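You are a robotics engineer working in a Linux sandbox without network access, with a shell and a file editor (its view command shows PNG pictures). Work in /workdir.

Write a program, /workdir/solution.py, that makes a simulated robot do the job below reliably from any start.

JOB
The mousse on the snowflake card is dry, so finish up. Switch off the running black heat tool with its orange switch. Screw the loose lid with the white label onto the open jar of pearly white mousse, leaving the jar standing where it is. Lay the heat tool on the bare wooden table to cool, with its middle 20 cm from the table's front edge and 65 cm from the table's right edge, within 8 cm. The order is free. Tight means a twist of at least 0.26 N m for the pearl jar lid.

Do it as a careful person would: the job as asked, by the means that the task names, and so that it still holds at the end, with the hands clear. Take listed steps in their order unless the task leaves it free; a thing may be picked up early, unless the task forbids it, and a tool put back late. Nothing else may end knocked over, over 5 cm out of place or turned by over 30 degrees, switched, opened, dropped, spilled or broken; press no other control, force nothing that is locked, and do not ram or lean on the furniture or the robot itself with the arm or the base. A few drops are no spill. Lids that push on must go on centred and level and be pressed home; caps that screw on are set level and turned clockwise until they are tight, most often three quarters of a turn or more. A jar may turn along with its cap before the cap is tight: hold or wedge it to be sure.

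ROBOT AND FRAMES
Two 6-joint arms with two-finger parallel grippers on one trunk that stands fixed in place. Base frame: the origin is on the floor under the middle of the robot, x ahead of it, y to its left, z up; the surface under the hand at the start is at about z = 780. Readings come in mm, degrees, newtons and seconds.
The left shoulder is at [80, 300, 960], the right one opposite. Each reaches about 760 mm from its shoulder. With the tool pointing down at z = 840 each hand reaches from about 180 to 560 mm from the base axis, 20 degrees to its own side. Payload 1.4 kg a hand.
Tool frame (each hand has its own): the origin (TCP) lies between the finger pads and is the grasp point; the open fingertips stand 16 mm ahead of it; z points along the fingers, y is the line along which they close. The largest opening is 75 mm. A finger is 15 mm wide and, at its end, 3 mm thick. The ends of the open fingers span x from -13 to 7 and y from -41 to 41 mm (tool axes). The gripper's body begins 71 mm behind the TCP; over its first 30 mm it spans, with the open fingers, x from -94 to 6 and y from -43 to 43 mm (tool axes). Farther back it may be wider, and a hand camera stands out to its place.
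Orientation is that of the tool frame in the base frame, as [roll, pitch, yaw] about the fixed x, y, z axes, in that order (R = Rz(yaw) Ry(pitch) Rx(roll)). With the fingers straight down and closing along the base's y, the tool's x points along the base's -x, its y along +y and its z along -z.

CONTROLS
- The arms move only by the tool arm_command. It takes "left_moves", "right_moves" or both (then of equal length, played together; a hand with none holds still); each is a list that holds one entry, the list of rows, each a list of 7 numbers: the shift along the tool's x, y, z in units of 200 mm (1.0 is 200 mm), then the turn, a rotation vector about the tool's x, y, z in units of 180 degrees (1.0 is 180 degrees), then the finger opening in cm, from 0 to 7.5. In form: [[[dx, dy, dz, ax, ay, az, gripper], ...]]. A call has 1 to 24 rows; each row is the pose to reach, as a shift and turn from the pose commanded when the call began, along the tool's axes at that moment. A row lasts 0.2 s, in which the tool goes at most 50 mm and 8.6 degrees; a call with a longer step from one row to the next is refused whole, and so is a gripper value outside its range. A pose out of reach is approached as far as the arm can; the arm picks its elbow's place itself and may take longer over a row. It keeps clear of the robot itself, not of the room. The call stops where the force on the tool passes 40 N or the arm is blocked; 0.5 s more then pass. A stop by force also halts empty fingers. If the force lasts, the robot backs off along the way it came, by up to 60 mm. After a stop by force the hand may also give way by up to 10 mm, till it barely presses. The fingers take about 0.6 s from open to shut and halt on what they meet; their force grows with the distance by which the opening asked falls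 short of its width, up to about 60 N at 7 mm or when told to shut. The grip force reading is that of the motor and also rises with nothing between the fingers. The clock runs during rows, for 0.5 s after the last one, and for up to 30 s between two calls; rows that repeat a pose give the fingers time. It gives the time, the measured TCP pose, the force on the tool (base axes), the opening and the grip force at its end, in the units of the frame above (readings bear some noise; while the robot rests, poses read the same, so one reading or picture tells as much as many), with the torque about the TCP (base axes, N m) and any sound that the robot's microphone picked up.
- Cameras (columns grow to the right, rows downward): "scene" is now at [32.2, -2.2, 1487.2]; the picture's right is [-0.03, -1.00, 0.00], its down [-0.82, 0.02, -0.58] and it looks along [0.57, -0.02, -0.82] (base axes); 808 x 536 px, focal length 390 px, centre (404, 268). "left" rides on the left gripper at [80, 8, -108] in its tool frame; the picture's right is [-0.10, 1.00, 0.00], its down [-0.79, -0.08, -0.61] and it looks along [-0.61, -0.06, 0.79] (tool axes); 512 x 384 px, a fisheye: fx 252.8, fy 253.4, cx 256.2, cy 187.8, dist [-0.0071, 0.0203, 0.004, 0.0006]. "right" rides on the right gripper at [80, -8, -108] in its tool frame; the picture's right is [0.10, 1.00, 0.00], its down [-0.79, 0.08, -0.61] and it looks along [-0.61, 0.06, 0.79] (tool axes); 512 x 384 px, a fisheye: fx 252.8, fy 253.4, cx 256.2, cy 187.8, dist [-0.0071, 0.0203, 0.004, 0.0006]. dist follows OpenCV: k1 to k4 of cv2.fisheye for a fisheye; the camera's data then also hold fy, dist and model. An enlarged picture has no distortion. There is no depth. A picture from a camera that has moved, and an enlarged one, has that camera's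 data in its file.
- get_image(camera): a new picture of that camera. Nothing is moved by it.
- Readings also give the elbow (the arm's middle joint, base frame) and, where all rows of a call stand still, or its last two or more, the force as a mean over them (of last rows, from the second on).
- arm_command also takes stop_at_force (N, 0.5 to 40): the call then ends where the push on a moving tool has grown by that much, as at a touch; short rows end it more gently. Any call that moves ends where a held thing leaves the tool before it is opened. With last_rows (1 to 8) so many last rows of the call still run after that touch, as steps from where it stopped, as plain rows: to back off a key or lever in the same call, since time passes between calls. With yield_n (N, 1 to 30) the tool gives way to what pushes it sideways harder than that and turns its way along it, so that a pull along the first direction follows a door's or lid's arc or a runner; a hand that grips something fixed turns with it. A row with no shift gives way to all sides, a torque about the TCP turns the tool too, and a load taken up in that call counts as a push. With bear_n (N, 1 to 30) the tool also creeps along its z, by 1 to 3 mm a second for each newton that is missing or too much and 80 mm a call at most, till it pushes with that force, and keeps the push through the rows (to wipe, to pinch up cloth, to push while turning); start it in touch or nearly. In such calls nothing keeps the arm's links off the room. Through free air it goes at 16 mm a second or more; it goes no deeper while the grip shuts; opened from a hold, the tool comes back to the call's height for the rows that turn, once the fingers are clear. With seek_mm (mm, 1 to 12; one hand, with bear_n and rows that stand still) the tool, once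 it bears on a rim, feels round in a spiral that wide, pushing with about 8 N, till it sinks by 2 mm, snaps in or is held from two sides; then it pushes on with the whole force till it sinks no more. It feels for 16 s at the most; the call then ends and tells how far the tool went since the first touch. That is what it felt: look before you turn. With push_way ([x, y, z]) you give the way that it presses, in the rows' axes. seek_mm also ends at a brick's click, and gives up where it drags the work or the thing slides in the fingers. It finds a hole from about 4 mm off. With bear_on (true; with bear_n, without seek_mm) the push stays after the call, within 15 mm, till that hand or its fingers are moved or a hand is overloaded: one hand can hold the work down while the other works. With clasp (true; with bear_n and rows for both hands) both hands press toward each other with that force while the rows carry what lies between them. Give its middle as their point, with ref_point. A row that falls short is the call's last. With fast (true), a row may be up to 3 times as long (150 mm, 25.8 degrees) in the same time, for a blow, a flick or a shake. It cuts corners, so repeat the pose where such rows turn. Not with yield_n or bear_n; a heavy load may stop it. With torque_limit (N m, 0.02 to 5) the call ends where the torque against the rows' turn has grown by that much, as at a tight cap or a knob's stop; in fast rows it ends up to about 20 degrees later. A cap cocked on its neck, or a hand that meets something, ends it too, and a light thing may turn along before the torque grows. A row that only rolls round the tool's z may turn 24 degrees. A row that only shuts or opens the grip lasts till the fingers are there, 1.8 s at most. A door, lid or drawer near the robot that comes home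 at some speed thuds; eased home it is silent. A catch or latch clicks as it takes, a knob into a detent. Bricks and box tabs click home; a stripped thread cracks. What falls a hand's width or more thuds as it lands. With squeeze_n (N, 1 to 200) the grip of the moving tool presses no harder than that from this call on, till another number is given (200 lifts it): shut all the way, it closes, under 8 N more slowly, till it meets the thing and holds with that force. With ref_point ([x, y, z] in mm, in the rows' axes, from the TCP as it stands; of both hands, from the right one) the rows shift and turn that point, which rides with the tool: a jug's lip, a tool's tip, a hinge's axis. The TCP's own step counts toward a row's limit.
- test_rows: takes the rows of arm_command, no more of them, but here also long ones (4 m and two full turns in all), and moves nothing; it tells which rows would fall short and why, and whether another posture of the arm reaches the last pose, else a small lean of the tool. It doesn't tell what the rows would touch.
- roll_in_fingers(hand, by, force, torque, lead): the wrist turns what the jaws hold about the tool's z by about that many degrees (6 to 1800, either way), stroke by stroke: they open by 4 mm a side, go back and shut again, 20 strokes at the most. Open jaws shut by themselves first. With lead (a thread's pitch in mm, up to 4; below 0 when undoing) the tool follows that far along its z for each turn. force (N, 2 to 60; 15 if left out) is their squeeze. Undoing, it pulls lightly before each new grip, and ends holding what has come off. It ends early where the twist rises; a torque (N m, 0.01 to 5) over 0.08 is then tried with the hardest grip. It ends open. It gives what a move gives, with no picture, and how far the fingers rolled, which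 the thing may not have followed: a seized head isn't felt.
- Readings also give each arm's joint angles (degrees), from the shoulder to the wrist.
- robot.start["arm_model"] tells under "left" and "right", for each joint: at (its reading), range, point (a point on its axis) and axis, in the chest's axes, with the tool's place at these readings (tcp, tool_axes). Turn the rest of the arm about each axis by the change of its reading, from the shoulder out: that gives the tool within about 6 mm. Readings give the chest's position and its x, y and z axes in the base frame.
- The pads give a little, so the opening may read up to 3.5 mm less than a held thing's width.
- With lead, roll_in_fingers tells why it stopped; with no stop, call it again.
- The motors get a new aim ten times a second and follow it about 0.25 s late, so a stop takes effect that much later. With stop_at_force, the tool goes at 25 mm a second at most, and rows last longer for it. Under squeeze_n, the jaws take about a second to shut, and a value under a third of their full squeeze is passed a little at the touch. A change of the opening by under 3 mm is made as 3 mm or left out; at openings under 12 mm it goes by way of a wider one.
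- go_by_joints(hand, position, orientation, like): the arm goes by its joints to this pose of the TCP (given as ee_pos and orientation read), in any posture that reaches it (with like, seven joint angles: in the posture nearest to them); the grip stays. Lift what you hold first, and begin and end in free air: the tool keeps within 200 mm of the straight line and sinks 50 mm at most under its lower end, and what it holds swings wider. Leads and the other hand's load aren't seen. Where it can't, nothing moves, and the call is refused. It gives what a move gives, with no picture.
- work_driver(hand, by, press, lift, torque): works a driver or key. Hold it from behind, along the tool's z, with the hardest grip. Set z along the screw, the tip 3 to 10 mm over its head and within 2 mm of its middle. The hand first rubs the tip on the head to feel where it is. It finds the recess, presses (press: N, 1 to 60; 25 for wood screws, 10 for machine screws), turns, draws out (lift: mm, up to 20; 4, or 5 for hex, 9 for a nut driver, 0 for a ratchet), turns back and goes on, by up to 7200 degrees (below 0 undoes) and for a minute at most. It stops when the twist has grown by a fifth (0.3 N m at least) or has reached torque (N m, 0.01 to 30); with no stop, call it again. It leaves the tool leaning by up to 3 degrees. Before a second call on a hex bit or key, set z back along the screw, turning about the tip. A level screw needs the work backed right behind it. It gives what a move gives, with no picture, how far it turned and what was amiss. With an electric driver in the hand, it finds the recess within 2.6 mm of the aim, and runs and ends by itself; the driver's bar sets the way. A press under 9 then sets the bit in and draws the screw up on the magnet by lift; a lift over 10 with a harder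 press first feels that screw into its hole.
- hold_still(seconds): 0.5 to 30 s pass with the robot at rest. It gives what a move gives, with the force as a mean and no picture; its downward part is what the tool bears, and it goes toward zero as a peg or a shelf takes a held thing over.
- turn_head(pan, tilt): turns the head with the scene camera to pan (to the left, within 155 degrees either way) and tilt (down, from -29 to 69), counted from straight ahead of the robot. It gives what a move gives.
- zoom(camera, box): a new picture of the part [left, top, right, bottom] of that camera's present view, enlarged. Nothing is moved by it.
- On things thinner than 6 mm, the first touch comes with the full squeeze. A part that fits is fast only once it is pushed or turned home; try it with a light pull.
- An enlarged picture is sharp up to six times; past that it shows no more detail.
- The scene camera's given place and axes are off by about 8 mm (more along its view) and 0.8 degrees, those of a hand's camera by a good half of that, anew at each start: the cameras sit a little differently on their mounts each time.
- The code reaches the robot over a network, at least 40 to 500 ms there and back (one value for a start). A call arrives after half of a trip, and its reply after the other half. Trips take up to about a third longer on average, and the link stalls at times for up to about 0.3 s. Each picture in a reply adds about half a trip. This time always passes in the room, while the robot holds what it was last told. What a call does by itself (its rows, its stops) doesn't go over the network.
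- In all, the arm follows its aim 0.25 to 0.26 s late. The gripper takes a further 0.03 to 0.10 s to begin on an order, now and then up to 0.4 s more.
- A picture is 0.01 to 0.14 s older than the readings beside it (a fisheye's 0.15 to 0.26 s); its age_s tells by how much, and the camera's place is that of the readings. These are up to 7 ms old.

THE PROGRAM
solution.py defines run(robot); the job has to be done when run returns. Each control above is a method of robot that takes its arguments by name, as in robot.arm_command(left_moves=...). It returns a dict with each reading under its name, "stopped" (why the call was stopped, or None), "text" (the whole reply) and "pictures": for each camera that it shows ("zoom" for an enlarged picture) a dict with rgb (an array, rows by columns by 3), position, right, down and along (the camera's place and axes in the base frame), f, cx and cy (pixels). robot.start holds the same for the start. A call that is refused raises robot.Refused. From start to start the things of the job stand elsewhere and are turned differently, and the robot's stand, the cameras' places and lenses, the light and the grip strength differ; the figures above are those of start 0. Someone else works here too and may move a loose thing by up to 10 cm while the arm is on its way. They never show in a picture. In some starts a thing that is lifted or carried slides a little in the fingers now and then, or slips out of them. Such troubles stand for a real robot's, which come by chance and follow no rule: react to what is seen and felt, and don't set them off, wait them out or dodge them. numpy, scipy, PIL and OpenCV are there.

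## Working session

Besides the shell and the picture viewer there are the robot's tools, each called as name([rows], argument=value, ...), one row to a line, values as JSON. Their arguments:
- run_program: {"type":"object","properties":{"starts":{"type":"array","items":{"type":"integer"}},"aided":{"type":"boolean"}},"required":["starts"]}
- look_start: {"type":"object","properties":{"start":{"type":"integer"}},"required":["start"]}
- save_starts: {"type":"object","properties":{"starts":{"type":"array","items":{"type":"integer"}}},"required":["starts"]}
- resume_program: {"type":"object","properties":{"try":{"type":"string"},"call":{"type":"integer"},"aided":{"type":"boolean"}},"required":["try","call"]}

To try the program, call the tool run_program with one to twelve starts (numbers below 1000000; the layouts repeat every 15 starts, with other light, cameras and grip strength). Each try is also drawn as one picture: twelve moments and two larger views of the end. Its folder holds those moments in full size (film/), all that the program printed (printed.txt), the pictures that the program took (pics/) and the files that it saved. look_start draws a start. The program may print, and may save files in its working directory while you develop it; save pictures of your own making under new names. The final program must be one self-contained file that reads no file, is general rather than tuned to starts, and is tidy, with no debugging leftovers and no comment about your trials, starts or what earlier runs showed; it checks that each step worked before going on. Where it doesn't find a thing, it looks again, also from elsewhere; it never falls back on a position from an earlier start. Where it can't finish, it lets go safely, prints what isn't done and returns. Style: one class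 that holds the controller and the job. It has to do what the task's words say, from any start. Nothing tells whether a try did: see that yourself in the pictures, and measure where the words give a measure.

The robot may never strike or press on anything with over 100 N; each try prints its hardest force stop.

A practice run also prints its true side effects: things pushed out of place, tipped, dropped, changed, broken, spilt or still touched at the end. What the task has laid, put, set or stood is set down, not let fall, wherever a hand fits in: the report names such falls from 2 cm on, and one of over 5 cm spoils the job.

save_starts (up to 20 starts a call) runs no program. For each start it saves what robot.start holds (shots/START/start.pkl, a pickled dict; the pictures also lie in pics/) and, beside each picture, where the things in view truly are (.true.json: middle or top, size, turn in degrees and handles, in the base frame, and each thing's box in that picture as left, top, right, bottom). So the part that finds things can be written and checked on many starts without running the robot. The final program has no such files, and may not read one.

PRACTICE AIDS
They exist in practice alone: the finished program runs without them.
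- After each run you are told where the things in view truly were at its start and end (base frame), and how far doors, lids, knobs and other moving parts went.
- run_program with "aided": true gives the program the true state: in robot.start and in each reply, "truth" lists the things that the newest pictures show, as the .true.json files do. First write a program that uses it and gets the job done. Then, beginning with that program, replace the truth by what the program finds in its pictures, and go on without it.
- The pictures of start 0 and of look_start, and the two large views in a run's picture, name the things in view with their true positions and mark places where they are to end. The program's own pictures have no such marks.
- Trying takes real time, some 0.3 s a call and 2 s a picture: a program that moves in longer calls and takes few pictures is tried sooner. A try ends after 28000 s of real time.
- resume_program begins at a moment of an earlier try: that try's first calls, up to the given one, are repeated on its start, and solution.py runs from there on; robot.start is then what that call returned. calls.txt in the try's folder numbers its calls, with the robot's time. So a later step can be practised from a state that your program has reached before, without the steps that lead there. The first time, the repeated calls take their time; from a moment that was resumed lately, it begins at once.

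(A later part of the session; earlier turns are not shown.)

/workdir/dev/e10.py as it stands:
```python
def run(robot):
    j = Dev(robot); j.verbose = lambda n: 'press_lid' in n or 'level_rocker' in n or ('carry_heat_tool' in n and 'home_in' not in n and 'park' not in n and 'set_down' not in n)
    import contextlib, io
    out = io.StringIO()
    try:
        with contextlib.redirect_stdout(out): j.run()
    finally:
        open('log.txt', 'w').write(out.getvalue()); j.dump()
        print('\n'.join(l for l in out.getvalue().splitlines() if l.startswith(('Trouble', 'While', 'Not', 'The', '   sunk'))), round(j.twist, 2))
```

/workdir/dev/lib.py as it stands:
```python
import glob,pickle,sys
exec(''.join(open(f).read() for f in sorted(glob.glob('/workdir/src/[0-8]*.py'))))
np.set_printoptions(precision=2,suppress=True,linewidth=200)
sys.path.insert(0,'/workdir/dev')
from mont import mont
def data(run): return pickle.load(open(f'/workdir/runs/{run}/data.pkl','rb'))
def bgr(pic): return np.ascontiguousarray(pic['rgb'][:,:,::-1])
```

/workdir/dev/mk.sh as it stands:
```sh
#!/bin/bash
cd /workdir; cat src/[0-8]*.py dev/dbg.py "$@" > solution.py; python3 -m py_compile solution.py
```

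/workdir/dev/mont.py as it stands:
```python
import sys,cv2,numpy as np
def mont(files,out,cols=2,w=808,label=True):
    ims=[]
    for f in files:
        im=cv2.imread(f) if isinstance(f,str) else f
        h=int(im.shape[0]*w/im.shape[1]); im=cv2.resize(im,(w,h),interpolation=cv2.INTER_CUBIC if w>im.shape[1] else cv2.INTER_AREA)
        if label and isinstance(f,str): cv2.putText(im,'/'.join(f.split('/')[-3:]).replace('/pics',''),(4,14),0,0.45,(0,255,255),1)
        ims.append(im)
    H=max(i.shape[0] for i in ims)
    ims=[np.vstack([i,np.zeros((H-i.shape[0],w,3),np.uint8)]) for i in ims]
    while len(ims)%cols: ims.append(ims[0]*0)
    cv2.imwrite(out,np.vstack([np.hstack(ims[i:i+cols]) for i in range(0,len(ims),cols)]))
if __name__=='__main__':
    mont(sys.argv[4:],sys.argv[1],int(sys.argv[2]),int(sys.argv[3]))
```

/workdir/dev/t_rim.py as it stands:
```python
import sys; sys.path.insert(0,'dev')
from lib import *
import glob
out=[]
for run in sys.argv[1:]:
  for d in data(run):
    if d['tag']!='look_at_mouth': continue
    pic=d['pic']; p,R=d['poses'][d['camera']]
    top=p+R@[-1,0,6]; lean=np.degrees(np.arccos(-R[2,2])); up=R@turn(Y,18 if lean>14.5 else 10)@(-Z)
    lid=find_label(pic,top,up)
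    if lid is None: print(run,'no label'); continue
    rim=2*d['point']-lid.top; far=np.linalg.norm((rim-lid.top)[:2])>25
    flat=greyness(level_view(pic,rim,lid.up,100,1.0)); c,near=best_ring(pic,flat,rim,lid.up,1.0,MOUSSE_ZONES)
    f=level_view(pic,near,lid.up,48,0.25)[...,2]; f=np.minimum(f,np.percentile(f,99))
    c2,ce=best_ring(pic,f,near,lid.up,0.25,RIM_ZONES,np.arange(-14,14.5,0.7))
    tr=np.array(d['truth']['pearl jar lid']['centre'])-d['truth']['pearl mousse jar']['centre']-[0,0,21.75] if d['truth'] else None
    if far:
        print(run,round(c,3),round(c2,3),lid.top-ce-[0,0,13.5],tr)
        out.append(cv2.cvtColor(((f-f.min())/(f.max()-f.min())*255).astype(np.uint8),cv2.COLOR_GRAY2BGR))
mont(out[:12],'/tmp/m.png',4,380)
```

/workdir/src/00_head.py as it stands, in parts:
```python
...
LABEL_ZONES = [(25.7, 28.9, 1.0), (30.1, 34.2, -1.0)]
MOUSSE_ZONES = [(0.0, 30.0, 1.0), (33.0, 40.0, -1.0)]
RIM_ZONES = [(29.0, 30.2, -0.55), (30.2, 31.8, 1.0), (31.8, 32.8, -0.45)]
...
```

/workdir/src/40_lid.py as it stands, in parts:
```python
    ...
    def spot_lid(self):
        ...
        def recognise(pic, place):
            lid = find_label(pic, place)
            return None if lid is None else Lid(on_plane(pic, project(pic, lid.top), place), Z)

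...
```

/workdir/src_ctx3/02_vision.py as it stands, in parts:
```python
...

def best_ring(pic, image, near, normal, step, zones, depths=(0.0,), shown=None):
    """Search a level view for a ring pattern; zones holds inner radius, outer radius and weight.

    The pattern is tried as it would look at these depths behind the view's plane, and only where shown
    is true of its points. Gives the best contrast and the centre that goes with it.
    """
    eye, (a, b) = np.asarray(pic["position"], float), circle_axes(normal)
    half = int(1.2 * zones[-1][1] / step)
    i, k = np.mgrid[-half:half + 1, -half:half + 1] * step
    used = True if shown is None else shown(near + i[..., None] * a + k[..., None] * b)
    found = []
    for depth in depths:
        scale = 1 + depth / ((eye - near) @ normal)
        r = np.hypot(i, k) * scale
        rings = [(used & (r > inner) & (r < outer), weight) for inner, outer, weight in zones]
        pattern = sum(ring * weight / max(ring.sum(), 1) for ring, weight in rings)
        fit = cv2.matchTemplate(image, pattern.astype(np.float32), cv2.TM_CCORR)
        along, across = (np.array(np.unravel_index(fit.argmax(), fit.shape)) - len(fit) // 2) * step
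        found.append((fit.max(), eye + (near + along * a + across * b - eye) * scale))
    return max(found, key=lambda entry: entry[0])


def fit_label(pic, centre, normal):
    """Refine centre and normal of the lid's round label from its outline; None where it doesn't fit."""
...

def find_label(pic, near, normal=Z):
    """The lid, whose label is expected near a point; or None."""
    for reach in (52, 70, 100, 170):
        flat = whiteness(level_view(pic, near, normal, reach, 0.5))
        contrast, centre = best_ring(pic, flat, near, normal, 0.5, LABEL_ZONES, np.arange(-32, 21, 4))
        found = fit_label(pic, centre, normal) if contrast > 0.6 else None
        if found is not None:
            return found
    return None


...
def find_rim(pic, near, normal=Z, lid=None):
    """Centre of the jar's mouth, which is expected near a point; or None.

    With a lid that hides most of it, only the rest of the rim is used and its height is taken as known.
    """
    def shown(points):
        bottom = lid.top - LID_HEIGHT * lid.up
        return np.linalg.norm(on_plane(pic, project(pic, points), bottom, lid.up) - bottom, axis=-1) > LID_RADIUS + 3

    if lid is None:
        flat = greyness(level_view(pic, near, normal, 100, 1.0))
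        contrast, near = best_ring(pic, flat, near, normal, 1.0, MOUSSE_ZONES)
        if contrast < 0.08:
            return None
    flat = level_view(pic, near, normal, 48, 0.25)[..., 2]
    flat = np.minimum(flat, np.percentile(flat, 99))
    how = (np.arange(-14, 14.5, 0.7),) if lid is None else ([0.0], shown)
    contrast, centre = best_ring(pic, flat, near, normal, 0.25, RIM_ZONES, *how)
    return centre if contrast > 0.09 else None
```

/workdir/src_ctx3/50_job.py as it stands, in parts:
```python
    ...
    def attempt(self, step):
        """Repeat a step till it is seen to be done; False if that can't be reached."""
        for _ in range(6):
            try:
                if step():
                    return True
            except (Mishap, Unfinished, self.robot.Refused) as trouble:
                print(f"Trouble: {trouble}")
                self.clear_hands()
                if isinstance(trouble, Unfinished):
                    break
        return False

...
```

View /tmp/m.png

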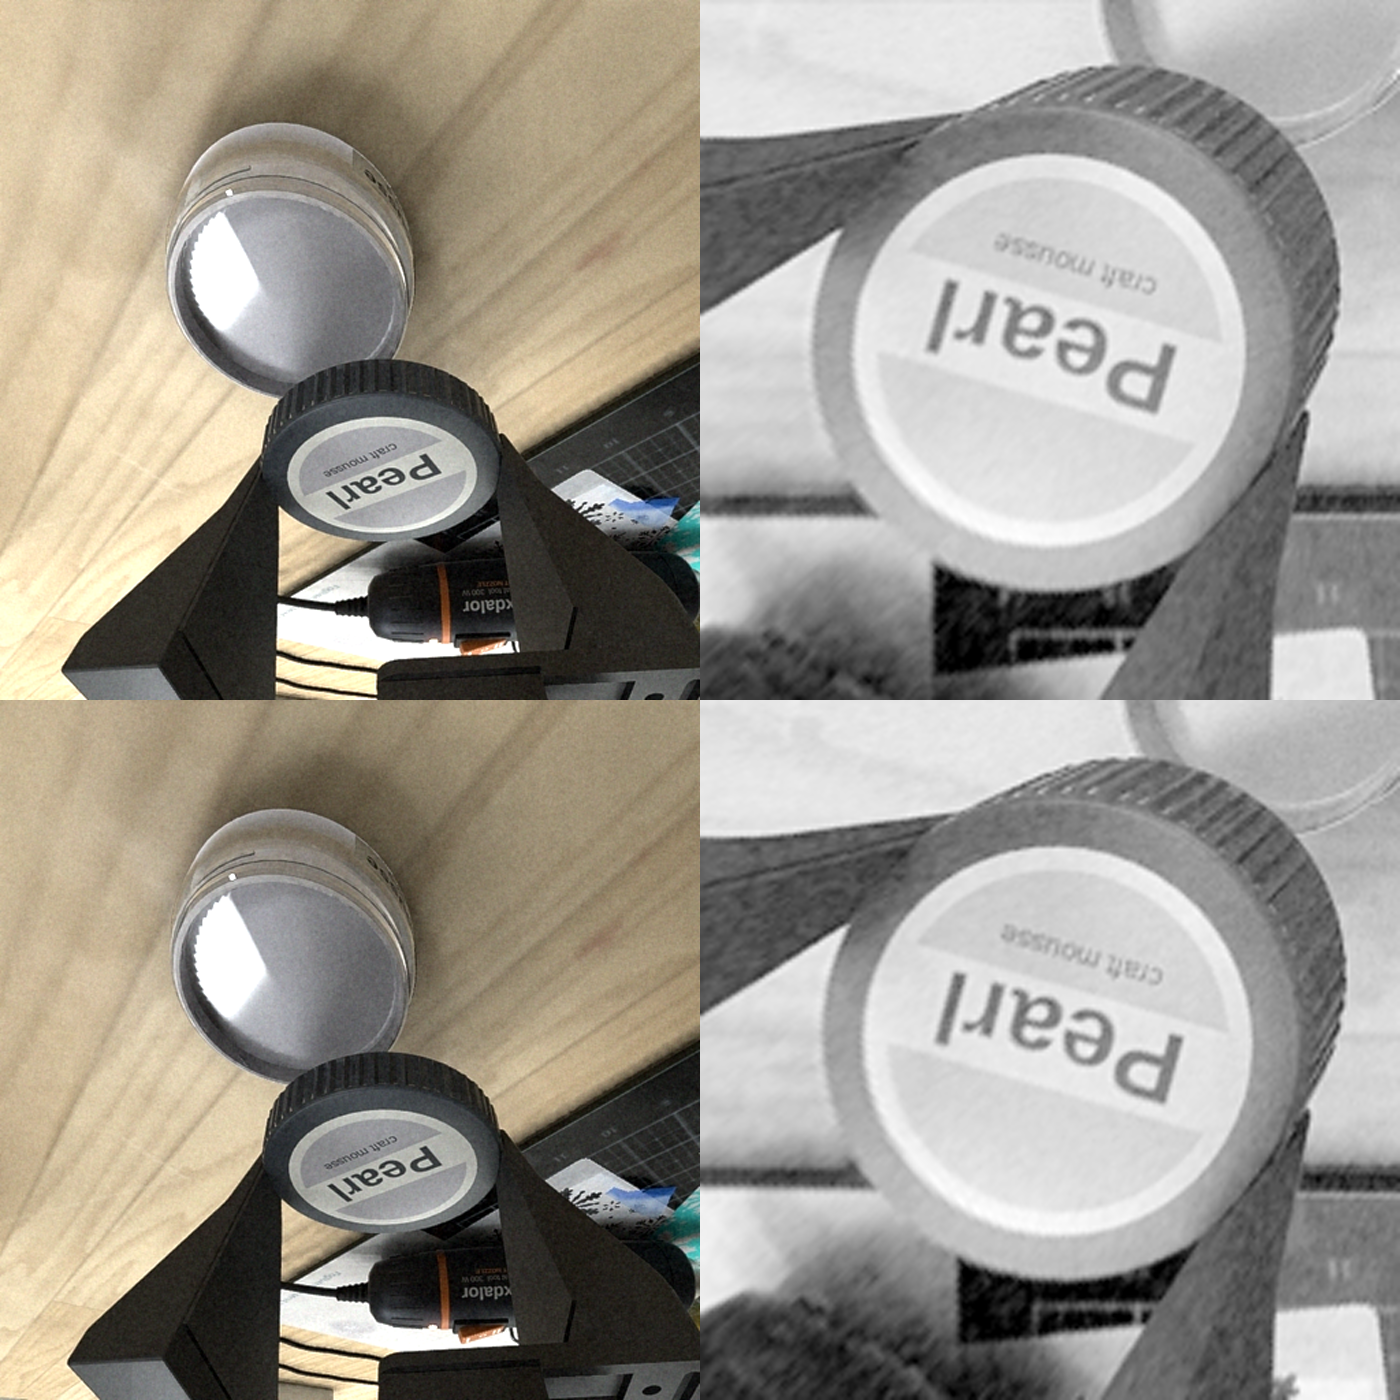

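```bash
cd /workdir && python3 - <<'E'
import re
s=open('src/02_vision.py').read()
s=s.replace('''def best_ring(pic, image, near, normal, step, zones, depths=(0.0,), shown=None):''','''def match_ring(pic, image, near, normal, step, zones, depths=(0.0,), shown=None):''')
s=s.replace('''    is true of its points. Gives the best contrast and the centre that goes with it.''','''    is true of its points. Gives each depth's contrast and centre, the best first.''')
s=s.replace('''    return max(found, key=lambda entry: entry[0])


def fit_label''','''    return sorted(found, key=lambda entry: -entry[0])


def fit_label''')
s=s.replace('''        contrast, centre = best_ring(pic, flat, near, normal, 0.5, LABEL_ZONES, np.arange(-32, 21, 4))
        found = fit_label(pic, centre, normal) if contrast > 0.6 else None
        if found is not None:
            return found
''','''        for contrast, centre in match_ring(pic, flat, near, normal, 0.5, LABEL_ZONES, np.arange(-32, 21, 4))[:4]:
            found = fit_label(pic, centre, normal) if contrast > least else None
            if found is not None:
                return found
''')
s=s.replace('''def find_label(pic, near, normal=Z):
    """The lid, whose label is expected near a point; or None."""''','''def find_label(pic, near, normal=Z, least=0.4):
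    """The lid, whose label is expected near a point and is so much whiter than its border at least; or None."""''')
s=s.replace('best_ring(pic, flat, near, normal, 1.0, MOUSSE_ZONES)','match_ring(pic, flat, near, normal, 1.0, MOUSSE_ZONES)[0]')
s=s.replace('best_ring(pic, flat, near, normal, 0.25, RIM_ZONES, *how)','match_ring(pic, flat, near, normal, 0.25, RIM_ZONES, *how)[0]')
open('src/02_vision.py','w').write(s)
s=open('src/40_lid.py').read()
s=s.replace("lid = find_label(pic, place)\n","lid = find_label(pic, place, least=0.6)\n")
open('src/40_lid.py','w').write(s)
s=open('dev/t_rim.py').read()
s=s.replace('c,near=best_ring(pic,flat,rim,lid.up,1.0,MOUSSE_ZONES)','c,near=match_ring(pic,flat,rim,lid.up,1.0,MOUSSE_ZONES)[0]').replace('best_ring(pic,f,near,lid.up,0.25,RIM_ZONES,np.arange(-14,14.5,0.7))','match_ring(pic,f,near,lid.up,0.25,RIM_ZONES,np.arange(-14,14.5,0.7))[0]')
open('dev/t_rim.py','w').write(s)
E
grep -n best_ring src/*.py; python3 dev/t_rim.py 027_start2 027_start0 027_start14; ls shots | head -40; ls shots/0 shots/0/pics
```

```text
027_start2 0.129 0.143 [43.26 -9.68 17.67] [ 43.   -11.    17.25]
027_start2 0.137 0.137 [43.35 -7.96 22.97] [ 43.   -11.    20.25]
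027_start2 0.128 0.142 [ 43.49 -10.1   17.82] [ 44.   -12.    17.25]
027_start2 0.13 0.139 [43.75 -6.99 20.04] [ 44.   -10.    17.25]
027_start2 0.122 0.14 [42.81 -7.97 15.68] [43.   -9.   15.25]
027_start2 0.125 0.142 [40.63 -9.88 17.41] [ 41.   -11.    16.25]
027_start0 0.201 0.167 [ 52.34 -27.44  23.12] [ 53.   -27.    20.25]
027_start0 0.185 0.161 [ 39.45 -38.85  19.64] [ 40.   -38.    18.25]
027_start14 0.198 0.21 [ 37.22 -47.62  19.01] [ 35.   -48.    20.25]
0
1
10
11
12
13
14
2
3
4
5
6
7
8
9
shots/0:
pics
start.pkl

shots/0/pics:
000_left.json
000_left.png
000_left.true.json
000_right.json
000_right.png
000_right.true.json
000_scene.json
000_scene.png
000_scene.true.json
```

View /tmp/m.png

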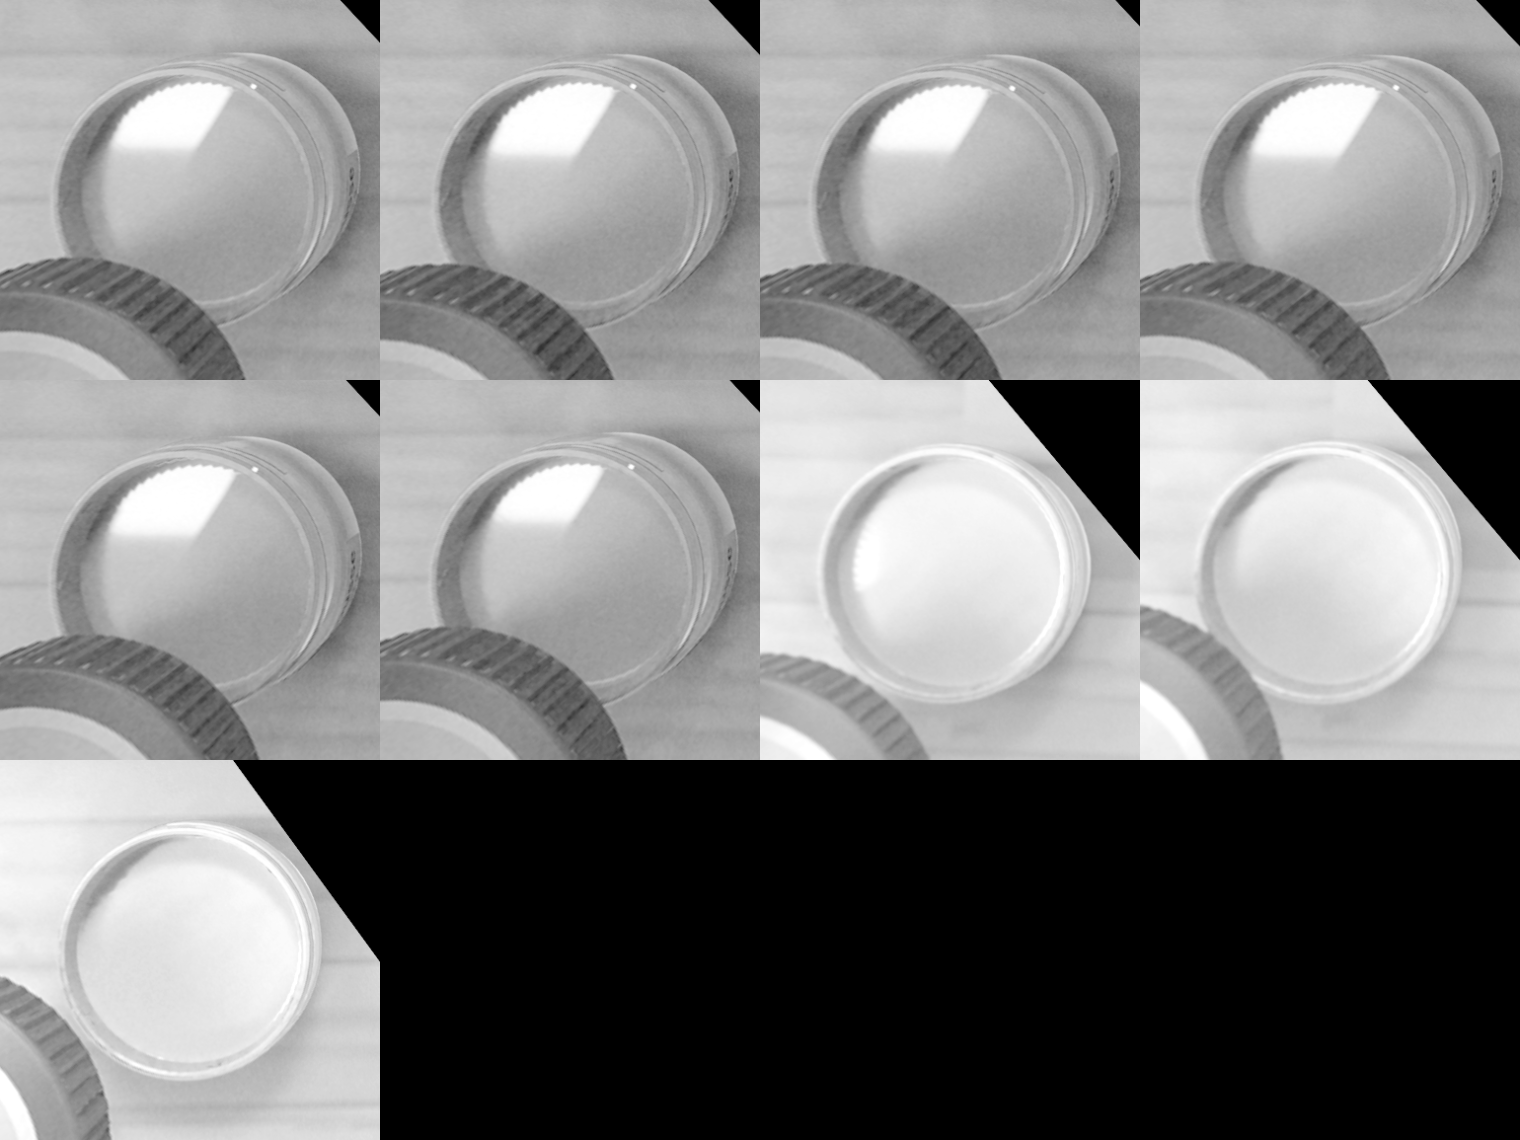

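View /workdir/start0/pics/000_scene.png

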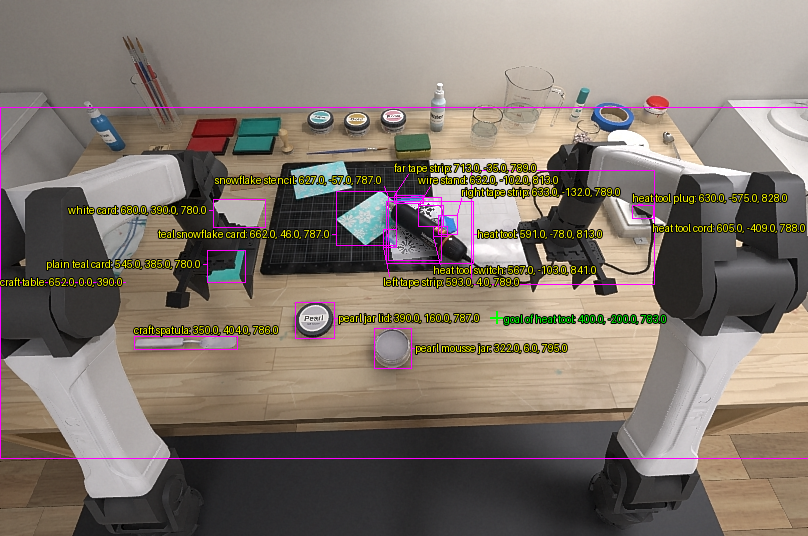

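```bash
cd /workdir && sed -i "s/for _ in range(6):\n            try:/X/" src/50_job.py && python3 - <<'E'
s=open('/workdir/src/50_job.py').read()
s=s.replace("for _ in range(6):","for _ in range(8):")
open('/workdir/src/50_job.py','w').write(s)
s=open('/workdir/dev/e10.py').read()
s=s.replace("'press_lid' in n or ","'relax' in n or ").replace("'   sunk'))","'   sunk', '   grasp'))")
open('/workdir/dev/e10.py','w').write(s)
E
dev/mk.sh dev/e10.py
```

```text
(no output)
```

run_program(starts=[2,8,3,12], aided=true)

```text
start 2: the program ran to its end; ended at 338 s after 300 calls; force stops 0; side effects: pearl jar was pushed out of place; picture: runs/028_start2/film.png
truly, at the start (base frame, mm): heat tool switch middle [617.0, -153.0, 841.0], turned to 14.0 degrees (shut 0.0, open 14.0); pearl mousse jar middle [420.0, -60.0, 795.0], turned 141.0 degrees; heat tool middle [641.0, -128.0, 813.0], turned 45.0 degrees; craft table middle [702.0, -50.0, 390.0], turned -90.0 degrees; craft spatula middle [400.0, 354.0, 786.0], turned -90.0 degrees; pearl jar lid middle [440.0, 110.0, 787.0], turned -90.0 degrees; plain teal card middle [595.0, 335.0, 780.0], its own corners [[536.0, 401.0, 780.0], [546.0, 261.0, 780.0], [654.0, 269.0, 780.0], [644.0, 409.0, 780.0]], 100% lying open; heat tool cord middle [655.0, -459.0, 788.0]; right tape strip middle [683.0, -182.0, 789.0], turned -90.0 degrees; wire stand middle [682.0, -152.0, 813.0], turned to 0.0 degrees (shut 0.0, open 65.0); white card middle [730.0, 340.0, 780.0], its own corners [[682.0, 414.0, 780.0], [670.0, 275.0, 780.0], [778.0, 266.0, 780.0], [790.0, 405.0, 780.0]], 100% lying open; snowflake stencil middle [677.0, -107.0, 787.0], turned -84.0 degrees; left tape strip middle [643.0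, -46.0, 789.0], turned -90.0 degrees; glass craft mat middle [733.0, -59.0, 783.0], turned -90.0 degrees; heat tool plug middle [680.0, -625.0, 828.0], turned -90.0 degrees; far tape strip middle [763.0, -85.0, 789.0], turned -90.0 degrees
truly, at the end (base frame, mm): heat tool switch middle [435.0, -276.0, 834.0], turned to -0.1 degrees (shut 0.0, open 14.0); pearl mousse jar middle [447.0, -14.0, 795.0], turned 146.0 degrees; heat tool middle [444.0, -242.0, 806.0], turned 74.0 degrees; craft table middle [702.0, -50.0, 390.0], turned -90.0 degrees; craft spatula middle [400.0, 354.0, 786.0], turned -90.0 degrees; wire stand middle [491.0, -244.0, 804.0], turned to 0.0 degrees (shut 0.0, open 65.0); plain teal card middle [595.0, 335.0, 780.0], its own corners [[536.0, 401.0, 780.0], [546.0, 261.0, 780.0], [654.0, 269.0, 780.0], [644.0, 409.0, 780.0]], 100% lying open; heat tool cord middle [618.0, -492.0, 788.0]; pearl jar lid middle [447.0, -14.0, 809.0], turned -117.0 degrees
truly, parts that move: heat tool switch turns from 0 (shut) to 14 (open) degrees: 14 at the start, -2.2 to 14 on the way, -0.1 at the end; wire stand turns from 0 (shut) to 65 (open) degrees: 0 at the start, 0 to 0 on the way, 0 at the end
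   grasp left [-24.8  18. ]
   sunk to [-2.2 -1.8 -5.9]
Trouble: row 1 steps farther than a row can; nothing moved
   grasp right [36.7 10. ]
Trouble: the hand's camera doesn't show the lid over the jar
   grasp right [36.8 10. ]
Trouble: the hand's camera doesn't show the lid over the jar
   grasp right [36.6 10. ]
Trouble: the hand's camera doesn't show the lid over the jar
Trouble: the open jar is not to be seen
Trouble: the open jar is not to be seen
Not done: screwing the lid on tight 0.0

start 8: the program ran to its end; ended at 216 s after 197 calls; force stops 0; side effects: none; picture: runs/028_start8/film.png
truly, at the start (base frame, mm): heat tool switch middle [617.0, -53.0, 841.0], turned to 14.0 degrees (shut 0.0, open 14.0); pearl mousse jar middle [477.0, 96.0, 795.0], turned -6.0 degrees; heat tool middle [641.0, -28.0, 813.0], turned 45.0 degrees; craft table middle [702.0, 50.0, 390.0], turned -90.0 degrees; pearl jar lid middle [440.0, 210.0, 787.0], turned -90.0 degrees; craft spatula middle [400.0, 454.0, 786.0], turned -90.0 degrees; plain teal card middle [595.0, 435.0, 780.0], its own corners [[536.0, 501.0, 780.0], [546.0, 361.0, 780.0], [654.0, 369.0, 780.0], [644.0, 509.0, 780.0]], 100% lying open; heat tool cord middle [655.0, -359.0, 788.0]; left tape strip middle [643.0, 54.0, 789.0], turned -90.0 degrees; heat tool plug middle [680.0, -525.0, 828.0], turned -90.0 degrees; right tape strip middle [683.0, -82.0, 789.0], turned -90.0 degrees; white card middle [730.0, 440.0, 780.0], its own corners [[682.0, 514.0, 780.0], [670.0, 375.0, 780.0], [778.0, 366.0, 780.0], [790.0, 505.0, 780.0]], 100% lying open; wire stand middle [682.0, -52.0, 813.0], turned to 0.0 degrees (shut 0.0, open 65.0); teal snowflake card middle [712.0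, 96.0, 787.0], its own corners [[625.0, 112.0, 787.0], [718.0, 7.0, 788.0], [798.0, 79.0, 787.0], [706.0, 184.0, 787.0]], 100% lying open; snowflake stencil middle [677.0, -7.0, 787.0], turned -84.0 degrees; glass craft mat middle [733.0, 41.0, 783.0], turned -90.0 degrees
truly, at the end (base frame, mm): heat tool switch middle [435.0, -209.0, 834.0], turned to -0.1 degrees (shut 0.0, open 14.0); pearl mousse jar middle [477.0, 96.0, 795.0], turned -6.0 degrees; heat tool middle [444.0, -175.0, 806.0], turned 73.0 degrees; craft table middle [702.0, 50.0, 390.0], turned -90.0 degrees; craft spatula middle [400.0, 454.0, 786.0], turned -90.0 degrees; wire stand middle [491.0, -178.0, 805.0], turned to 0.0 degrees (shut 0.0, open 65.0); plain teal card middle [595.0, 435.0, 780.0], its own corners [[536.0, 501.0, 780.0], [546.0, 361.0, 780.0], [654.0, 369.0, 780.0], [644.0, 509.0, 780.0]], 100% lying open; heat tool cord middle [620.0, -403.0, 788.0]; pearl jar lid middle [494.0, 69.0, 806.0], turned -122.0 degrees; heat tool plug middle [680.0, -525.0, 828.0], turned -90.0 degrees
truly, parts that move: heat tool switch turns from 0 (shut) to 14 (open) degrees: 14 at the start, -2.2 to 14 on the way, -0.1 at the end; wire stand turns from 0 (shut) to 65 (open) degrees: 0 at the start, 0 to 0 on the way, 0 at the end
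   grasp left [-42.9  10. ]
   sunk to [-1.2  0.9 -7.1]
Trouble: the lid is not to be seen
Trouble: the lid is not to be seen
Not done: screwing the lid on tight 0.0

start 3: the program ran to its end; ended at 524 s after 535 calls; force stops 0; side effects: none; picture: runs/028_start3/film.png
truly, at the start (base frame, mm): heat tool switch middle [617.0, -103.0, 841.0], turned to 14.0 degrees (shut 0.0, open 14.0); pearl mousse jar middle [405.0, 23.0, 795.0], turned 52.0 degrees; heat tool middle [641.0, -78.0, 813.0], turned 45.0 degrees; craft table middle [702.0, 0.0, 390.0], turned -90.0 degrees; craft spatula middle [400.0, 404.0, 786.0], turned -90.0 degrees; pearl jar lid middle [440.0, 160.0, 787.0], turned -90.0 degrees; plain teal card middle [595.0, 385.0, 780.0], its own corners [[536.0, 451.0, 780.0], [546.0, 311.0, 780.0], [654.0, 319.0, 780.0], [644.0, 459.0, 780.0]], 100% lying open; heat tool cord middle [655.0, -409.0, 788.0]; right tape strip middle [683.0, -132.0, 789.0], turned -90.0 degrees; wire stand middle [682.0, -102.0, 813.0], turned to 0.0 degrees (shut 0.0, open 65.0); white card middle [730.0, 390.0, 780.0], its own corners [[682.0, 464.0, 780.0], [670.0, 325.0, 780.0], [778.0, 316.0, 780.0], [790.0, 455.0, 780.0]], 100% lying open; snowflake stencil middle [677.0, -57.0, 787.0], turned -84.0 degrees; left tape strip middle [643.0, 4.0, 789.0], turned -90.0 degrees; heat tool plug middle [680.0, -575.0, 828.0], turned -90.0 degrees; teal snowflake card middle [712.0, 46.0, 787.0], its own corners [[625.0, 62.0, 787.0], [718.0, -43.0, 788.0], [798.0, 29.0, 787.0], [706.0, 134.0, 787.0]], 100% lying open
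truly, at the end (base frame, mm): heat tool switch middle [435.0, -255.0, 834.0], turned to 14.0 degrees (shut 0.0, open 14.0); pearl mousse jar middle [401.0, 25.0, 795.0], turned 36.0 degrees; heat tool middle [444.0, -222.0, 806.0], turned 72.0 degrees; craft table middle [702.0, 0.0, 390.0], turned -90.0 degrees; craft spatula middle [400.0, 404.0, 786.0], turned -90.0 degrees; wire stand middle [491.0, -225.0, 804.0], turned to 0.0 degrees (shut 0.0, open 65.0); plain teal card middle [595.0, 385.0, 780.0], its own corners [[536.0, 451.0, 780.0], [546.0, 311.0, 780.0], [654.0, 319.0, 780.0], [644.0, 459.0, 780.0]], 100% lying open; heat tool cord middle [623.0, -451.0, 788.0]; pearl jar lid middle [401.0, 25.0, 806.0], turned -26.0 degrees; heat tool plug middle [680.0, -575.0, 828.0], turned -90.0 degrees
truly, parts that move: heat tool switch turns from 0 (shut) to 14 (open) degrees: 14 at the start, 14 to 14 on the way, 14 at the end; wire stand turns from 0 (shut) to 65 (open) degrees: 0 at the start, 0 to 0 on the way, 0 at the end
Trouble: the hand's camera doesn't show the heat tool
Trouble: the hand's camera doesn't show the heat tool
Trouble: the hand's camera doesn't show the heat tool
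Trouble: the hand's camera doesn't show the heat tool
Trouble: the hand's camera doesn't show the heat tool
Trouble: the hand's camera doesn't show the heat tool
Trouble: the hand's camera doesn't show the heat tool
Trouble: the hand's camera doesn't show the heat tool
   grasp left [-20.4  10. ]
   sunk to [-0.9  0.7 -9.1]
Trouble: the hand's camera doesn't show the heat tool
Trouble: the hand's camera doesn't show the heat tool
Trouble: the hand's camera doesn't show the heat tool
Trouble: the hand's camera doesn't show the heat tool
Trouble: the hand's camera doesn't show the heat tool
Trouble: the hand's camera doesn't show the heat tool
Trouble: the hand's camera doesn't show the heat tool
Trouble: the hand's camera doesn't show the heat tool
Not done: switching the heat tool off 0.32

start 12: the program ran to its end; ended at 339 s after 283 calls; force stops 0; side effects: none; picture: runs/028_start12/film.png
truly, at the start (base frame, mm): heat tool switch middle [567.0, -53.0, 841.0], turned to 14.0 degrees (shut 0.0, open 14.0); pearl mousse jar middle [306.0, 93.0, 795.0], turned -135.0 degrees; heat tool middle [591.0, -28.0, 813.0], turned 45.0 degrees; craft table middle [652.0, 50.0, 390.0], turned -90.0 degrees; pearl jar lid middle [390.0, 210.0, 787.0], turned -90.0 degrees; craft spatula middle [350.0, 454.0, 786.0], turned -90.0 degrees; plain teal card middle [545.0, 435.0, 780.0], its own corners [[486.0, 501.0, 780.0], [496.0, 361.0, 780.0], [604.0, 369.0, 780.0], [594.0, 509.0, 780.0]], 100% lying open; heat tool cord middle [605.0, -359.0, 788.0]; heat tool plug middle [630.0, -525.0, 828.0], turned -90.0 degrees; left tape strip middle [593.0, 54.0, 789.0], turned -90.0 degrees; white card middle [680.0, 440.0, 780.0], its own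 corners [[632.0, 514.0, 780.0], [620.0, 375.0, 780.0], [728.0, 366.0, 780.0], [740.0, 505.0, 780.0]], 100% lying open; right tape strip middle [633.0, -82.0, 789.0], turned -90.0 degrees; wire stand middle [632.0, -52.0, 813.0], turned to 0.0 degrees (shut 0.0, open 65.0); teal snowflake card middle [662.0, 96.0, 787.0], its own corners [[575.0, 112.0, 787.0], [668.0, 7.0, 788.0], [748.0, 79.0, 787.0], [656.0, 184.0, 787.0]], 100% lying open; snowflake stencil middle [627.0, -7.0, 787.0], turned -84.0 degrees; glass craft mat middle [683.0, 41.0, 783.0], turned -90.0 degrees
truly, at the end (base frame, mm): heat tool switch middle [404.0, -174.0, 834.0], turned to -0.0 degrees (shut 0.0, open 14.0); pearl mousse jar middle [292.0, 99.0, 795.0], turned -147.0 degrees; heat tool middle [399.0, -139.0, 806.0], turned 97.0 degrees; craft table middle [652.0, 50.0, 390.0], turned -90.0 degrees; craft spatula middle [350.0, 454.0, 786.0], turned -90.0 degrees; plain teal card middle [545.0, 435.0, 780.0], its own corners [[486.0, 501.0, 780.0], [496.0, 361.0, 780.0], [604.0, 369.0, 780.0], [594.0, 509.0, 780.0]], 100% lying open; pearl jar lid middle [292.0, 99.0, 806.0], turned -27.0 degrees; wire stand middle [443.0, -122.0, 804.0], turned to 0.0 degrees (shut 0.0, open 65.0); heat tool cord middle [608.0, -398.0, 787.0]; heat tool plug middle [630.0, -525.0, 828.0], turned -90.0 degrees; white card middle [680.0, 440.0, 780.0], its own corners [[632.0, 514.0, 780.0], [620.0, 375.0, 780.0], [728.0, 366.0, 780.0], [740.0, 505.0, 780.0]], 100% lying open
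truly, parts that move: heat tool switch turns from 0 (shut) to 14 (open) degrees: 14 at the start, -3.1 to 14 on the way, -0 at the end; wire stand turns from 0 (shut) to 65 (open) degrees: 0 at the start, 0 to 0 on the way, 0 at the end
   grasp left [-15.3  10. ]
   sunk to [-0.5  0.6 -7.2]
The job is done. 0.31
```

```bash
cd /workdir && echo --- 8 && sed -n '/grasp left/,$p' runs/028_start8/log.txt | cut -c1-220; echo --- 2; sed -n '/grasp left/,$p' runs/028_start2/log.txt | cut -c1-220 | head -60
```

```text
--- 8
   grasp left [-42.9  10. ]
    lid [437.2 209.6 790.9] [2.1 0.7] rel [ 50.3 -13.7  77. ]
    lid [439.2 211.2 790.8] [2.1 0.8] rel [26.3  1.1 28.5]
    lid [440.1 210.9 791.2] [2.1 0.8] rel [20.5  0.1  1.1]
grip l t 101.2 [438.  212.6 797.2] F [ 1.  -0.2 -0.2] T [-1. -1. -1.] w 71.7 lid [439, 210, 787] -86.0 0 jar [477, 96, 795] -6.0 0 
    lid [439.  210.7 790.9] [2.  0.8] rel [-1.  -0.5  6.6]
    offset [ 36.4 -42.9  17.4] true [ 37.  -42.   17.2] held [-1.  -0.5  6.5] [-9.6 -0.1]
    offset [ 24.8 -39.6   8.3] true [ 25.  -39.   10.2] held [-0.9 -0.4  6.6] [-9.7 -0.2]
    offset [-6.   6.6 29.3] true [-2.  -2.  36.2] held [-1.  -0.6  6.5] [-9.6 -0. ]
    offset [-6.4  6.8 30. ] true [ 4.  -5.  36.2] held [-1.  -0.5  6.5] [-9.6 -0.1]
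    offset [-8.1  6.9 31.1] true [ 10.  -12.   38.2] held [-1.  -0.4  6.6] [-9.6 -0.1]
    offset [-4.   8.8 30.2] true [ 18.  -18.   37.2] held [-1.  -0.5  6.5] [-9.6 -0.1]
    offset [-6.5  7.6 31.5] true [ 21.  -27.   37.2] held [-1.  -0.5  6.5] [-9.6 -0.1]
p0 0.02 up [2.6 0.1] l t 132.2 [504.   66.5 827.5] F [ 2.2 -1.2  6.9] T [ 5. 10.  2.] w 71.7 lid [504, 63, 817] -98.0 1 jar [477, 96, 795] -6.0 0 
   sunk to [-1.2  0.9 -7.1]
p20 0.07 up [ 3.5 -1.2] l t 134.2 [496.6  67.7 825.9] F [-0.4 -1.4 13.3] T [27. 10.  6.] w 71.7 lid [495, 63, 816] -118.0 2 jar [477, 96, 795] -6.0 0 
p0 0.01 up [ 1.5 -0. ] l t 135.8 [496.1  67.5 828.5] F [ 6.5 -3.9  1.7] T [9. 8. 1.] w 71.7 lid [495, 63, 817] -118.0 1 jar [477, 96, 795] -6.0 0 
grip l t 136.8 [496.   67.3 828.5] F [ 1.7 -1.1  0.7] T [ 6.  1. -2.] w 75.0 lid [492, 69, 806] -122.0 33 jar [477, 96, 795] -6.0 0 
Trouble: the lid is not to be seen
Trouble: the lid is not to be seen
Not done: screwing the lid on tight
--- 2
   grasp left [-24.8  18. ]
    lid [442.3  98.6 795.9] [-1.8  3.1] rel [ 27.9 -21.   73.1]
    lid [440.3  99.9 795.5] [-1.6  3.4] rel [29.9 -0.8 25.2]
    lid [439.5 101.  795.4] [-1.6  3.4] rel [20.1  1.5 -0.8]
grip l t 116.1 [435.3 102.5 801.5] F [-0.3  0.2  1.1] T [-5. -6. -3.] w 72.1 lid [437, 109, 787] -88.0 0 jar [420, -60, 795] 141.0 0 
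    lid [437.1 101.1 796.8] [-1.2  3. ] rel [-0.4 -0.3  5.2]
    offset [ 43.5 -13.2  17.2] true [ 43.  -12.   18.2] held [-0.3 -0.2  5.2] [-18.1  -0.2]
    offset [ 31.5 -32.4  19. ] true [ 32.  -32.   18.2] held [-0.3 -0.5  5.3] [-18.1  -0.1]
    offset [ 8.8 -6.7 28.4] true [ 7.  -4.  31.2] held [-0.3 -0.2  5.3] [-18.1  -0.2]
    offset [ 4.  -3.1 29.9] true [-1.   3.  33.2] held [-0.3 -0.3  5.3] [-18.1  -0.2]
    offset [ 7.4 -8.9 31. ] true [-6.   7.  34.2] held [-0.4 -0.4  5.3] [-18.1  -0.1]
    offset [-8.7  7.5 29. ] true [-14.   15.   33.2] held [-0.4 -0.3  5.2] [-18.1  -0.2]
    offset [-1.5  0.9 29.4] true [-7.   8.  34.2] held [-0.4 -0.2  5.3] [-18.1  -0.2]
p0 -0.01 up [-0.1  3.6] l t 148.3 [408.2 -64.1 832.2] F [ 3.1 -3.   8. ] T [-10.  -2.  -1.] w 72.1 lid [414, -53, 817] -105.0 0 jar [420, -60, 795] 141.0 0 
   sunk to [-2.2 -1.8 -5.9]
p20 0.08 up [-1.2  4.9] l t 150.5 [414.  -68.4 830.7] F [-1.1  2.1 10.7] T [-20.  16.   7.] w 72.1 lid [422, -59, 817] -124.0 2 jar [420, -60, 795] 141.0 0 
Trouble: row 1 steps farther than a row can; nothing moved
clear_hands/let_go/relax l t 153.1 [405.7 -59.8 825.8] F [-0.7  1.4  1.4] T [ -8. -14.  -3.] w 72.1 lid [411, -49, 811] -124.0 2 jar [411, -49, 796] 140.0 2 
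grip l t 157.9 [402.6 -56.6 819.1] F [-2.   2.1  2.7] T [-3. -9. -3.] w 75.1 lid [410, -49, 809] -123.0 0 jar [410, -49, 795] 140.0 0 
   grasp right [36.7 10. ]
    lid [406.5 -38.8 816.2] [-2.7 -0.1] rel [37.8  4.6 52.5]
    lid [405.5 -37.  818.1] [-3.  -0.3] rel [25.7  2.5 26. ]
    lid [404.1 -36.8 817.9] [-2.9 -0.3] rel [20.9  0.7  1.8]
grip r t 181.1 [402.1 -37.5 823.4] F [1.1 0.9 0. ] T [ 4. -7.  3.] w 71.3 lid [404, -47, 810] -116.0 0 jar [404, -47, 795] 147.0 0 
    lid [404.3 -35.9 819.3] [-2.9 -0.6] rel [-1.7  0.1  4.6]
Trouble: the hand's camera doesn't show the lid over the jar
grip r t 199.1 [397.9 -39.7 822.3] F [1.4 0.9 2.7] T [-5.  7.  2.] w 75.1 lid [399, -51, 809] -116.0 0 jar [399, -51, 795] 147.0 0 
   grasp right [36.8 10. ]
    lid [402.  -41.  816.1] [-2.9 -0.3] rel [38.   2.2 54. ]
    lid [400.6 -40.  818. ] [-3.  -0.3] rel [25.6  0.4 28.6]
    lid [399.4 -40.9 817.4] [-2.9 -0.3] rel [22.4  0.2  2. ]
grip r t 219.9 [396.4 -43.3 823.8] F [-1.6 -1.3 -0.3] T [ 5. -5. -1.] w 71.0 lid [398, -52, 810] -117.0 0 jar [398, -52, 795] 147.0 0 
    lid [399.4 -41.1 819.1] [-2.8 -0.2] rel [-2.7  0.1  5.4]
Trouble: the hand's camera doesn't show the lid over the jar
grip r t 237.8 [389.2 -48.6 817.3] F [-0.5 -0.6  2.6] T [-3.  9.  1.] w 75.1 lid [392, -58, 809] -117.0 0 jar [392, -58, 795] 146.0 0 
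   grasp right [36.6 10. ]
    lid [394.8 -47.8 816.1] [-2.9 -0.3] rel [38.5  2.8 56.5]
    lid [393.5 -47.  817.8] [-3.  -0.3] rel [27.3  3.5 26.7]
    lid [392.  -46.4 818. ] [-2.9 -0.3] rel [22.8  1.1  2.5]
grip r t 262.0 [390.  -47.2 823.7] F [-0.7 -0.8 -0.4] T [-3.  4.  0.] w 71.0 lid [392, -57, 809] -117.0 0 jar [392, -57, 795] 146.0 0 
    lid [392.1 -45.7 818.8] [-3.  -0.3] rel [-1.4  0.1  5.3]
Trouble: the hand's camera doesn't show the lid over the jar
clear_hands/let_go/relax r t 272.1 [435.8 -12.2 864.3] F [ 3.3  1.9 -2.4] T [-2.  1.  1.] w 71.0 lid [440, -21, 847] -117.0 14 jar [442, -19, 833] 146.0 14 
grip r t 277.0 [436.9 -11.1 863.4] F [ 0.9  0.5 -2.2] T [-1.  3.  1.] w 75.1 lid [447, -14, 809] -117.0 0 jar [447, -14, 795] 146.0 0 
Trouble: the open jar is not to be seen
Trouble: the open jar is not to be seen
Not done: screwing the lid on tight
```

```bash
cd /workdir && cat > dev/t_m.py <<'E'
import sys; sys.path.insert(0,'dev')
from lib import *
out=[]
for run,idx in (('028_start8',(0,1,2,3)),('028_start2',(1,2,3,4)),('028_start12',(0,1,2,3))):
    D=[d for d in data(run) if d['tag']=='look_at_mouth']
    for i in idx:
        if i<len(D):
            im=bgr(D[i]['pic']); out.append(cv2.convertScaleAbs(im,alpha=200/np.percentile(im,90)))
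mont(out,'/tmp/m.png',4,480)
E
python3 dev/t_m.py; grep offset runs/028_start12/log.txt runs/028_start3/log.txt runs/027_start0/log.txt runs/027_start14/log.txt | cut -c1-120
```

```text
runs/028_start12/log.txt:    offset [ 43.5 -37.6  24.3] true [ 42.  -39.   24.2] held [-0.  -0.   8.1] [-10.1  -0.1]
runs/028_start12/log.txt:    offset [-1.2 -0.4 30.4] true [-2.  -1.  30.2] held [-0.1 -0.1  8.2] [-10.1  -0.1]
runs/028_start12/log.txt:    offset [-0.9 -0.3 28.7] true [-2.  -1.  28.2] held [-0.2 -0.1  8.2] [-10.   -0.1]
runs/028_start3/log.txt:    offset [ 54.3 -42.7  23.4] true [ 57.  -39.   22.2] held [-1.2  0.   7.1] [-9.6 -0.2]
runs/028_start3/log.txt:    offset [ 43.5 -33.4  14.8] true [ 45.  -31.   14.2] held [-1.   0.1  7.1] [-9.7 -0.2]
runs/028_start3/log.txt:    offset [ 3.3  1.1 30.2] true [ 3.   2.  31.2] held [-1.1 -0.1  7.2] [-9.7 -0.1]
runs/028_start3/log.txt:    offset [ 1.3  0.3 29.7] true [ 1.   1.  30.2] held [-1.1 -0.   7.3] [-9.7 -0.2]
runs/027_start0/log.txt:    offset [ 52.1 -28.7  22. ] true [ 53.  -27.   20.2] held [-0.2  0.1  7. ] [-10.   -0.2]
runs/027_start0/log.txt:    offset [ 39.3 -39.7  19.6] true [ 40.  -38.   18.2] held [-0.2  0.2  7. ] [-10.   -0.3]
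runs/027_start0/log.txt:    offset [ 0.6  2.1 29.8] true [ 0.   2.  30.2] held [-0.2  0.1  7.3] [-10.1  -0.3]
runs/027_start0/log.txt:    offset [-0.4  0.6 30.2] true [-1.   1.  30.2] held [-0.3  0.1  7.2] [-10.   -0.3]
runs/027_start14/log.txt:    offset [ 36.3 -47.1  20.6] true [ 35.  -48.   20.2] held [-1.6 -0.2  6.2] [-9.9 -0.2]
runs/027_start14/log.txt:    offset [-0.5 -1.2 31.7] true [-1.  -1.  31.2] held [-1.8 -0.5  6.1] [-9.8 -0.1]
runs/027_start14/log.txt:    offset [-0.4 -0.4 30.3] true [-1.  -1.  30.2] held [-1.7 -0.4  6.1] [-9.9 -0.1]
```

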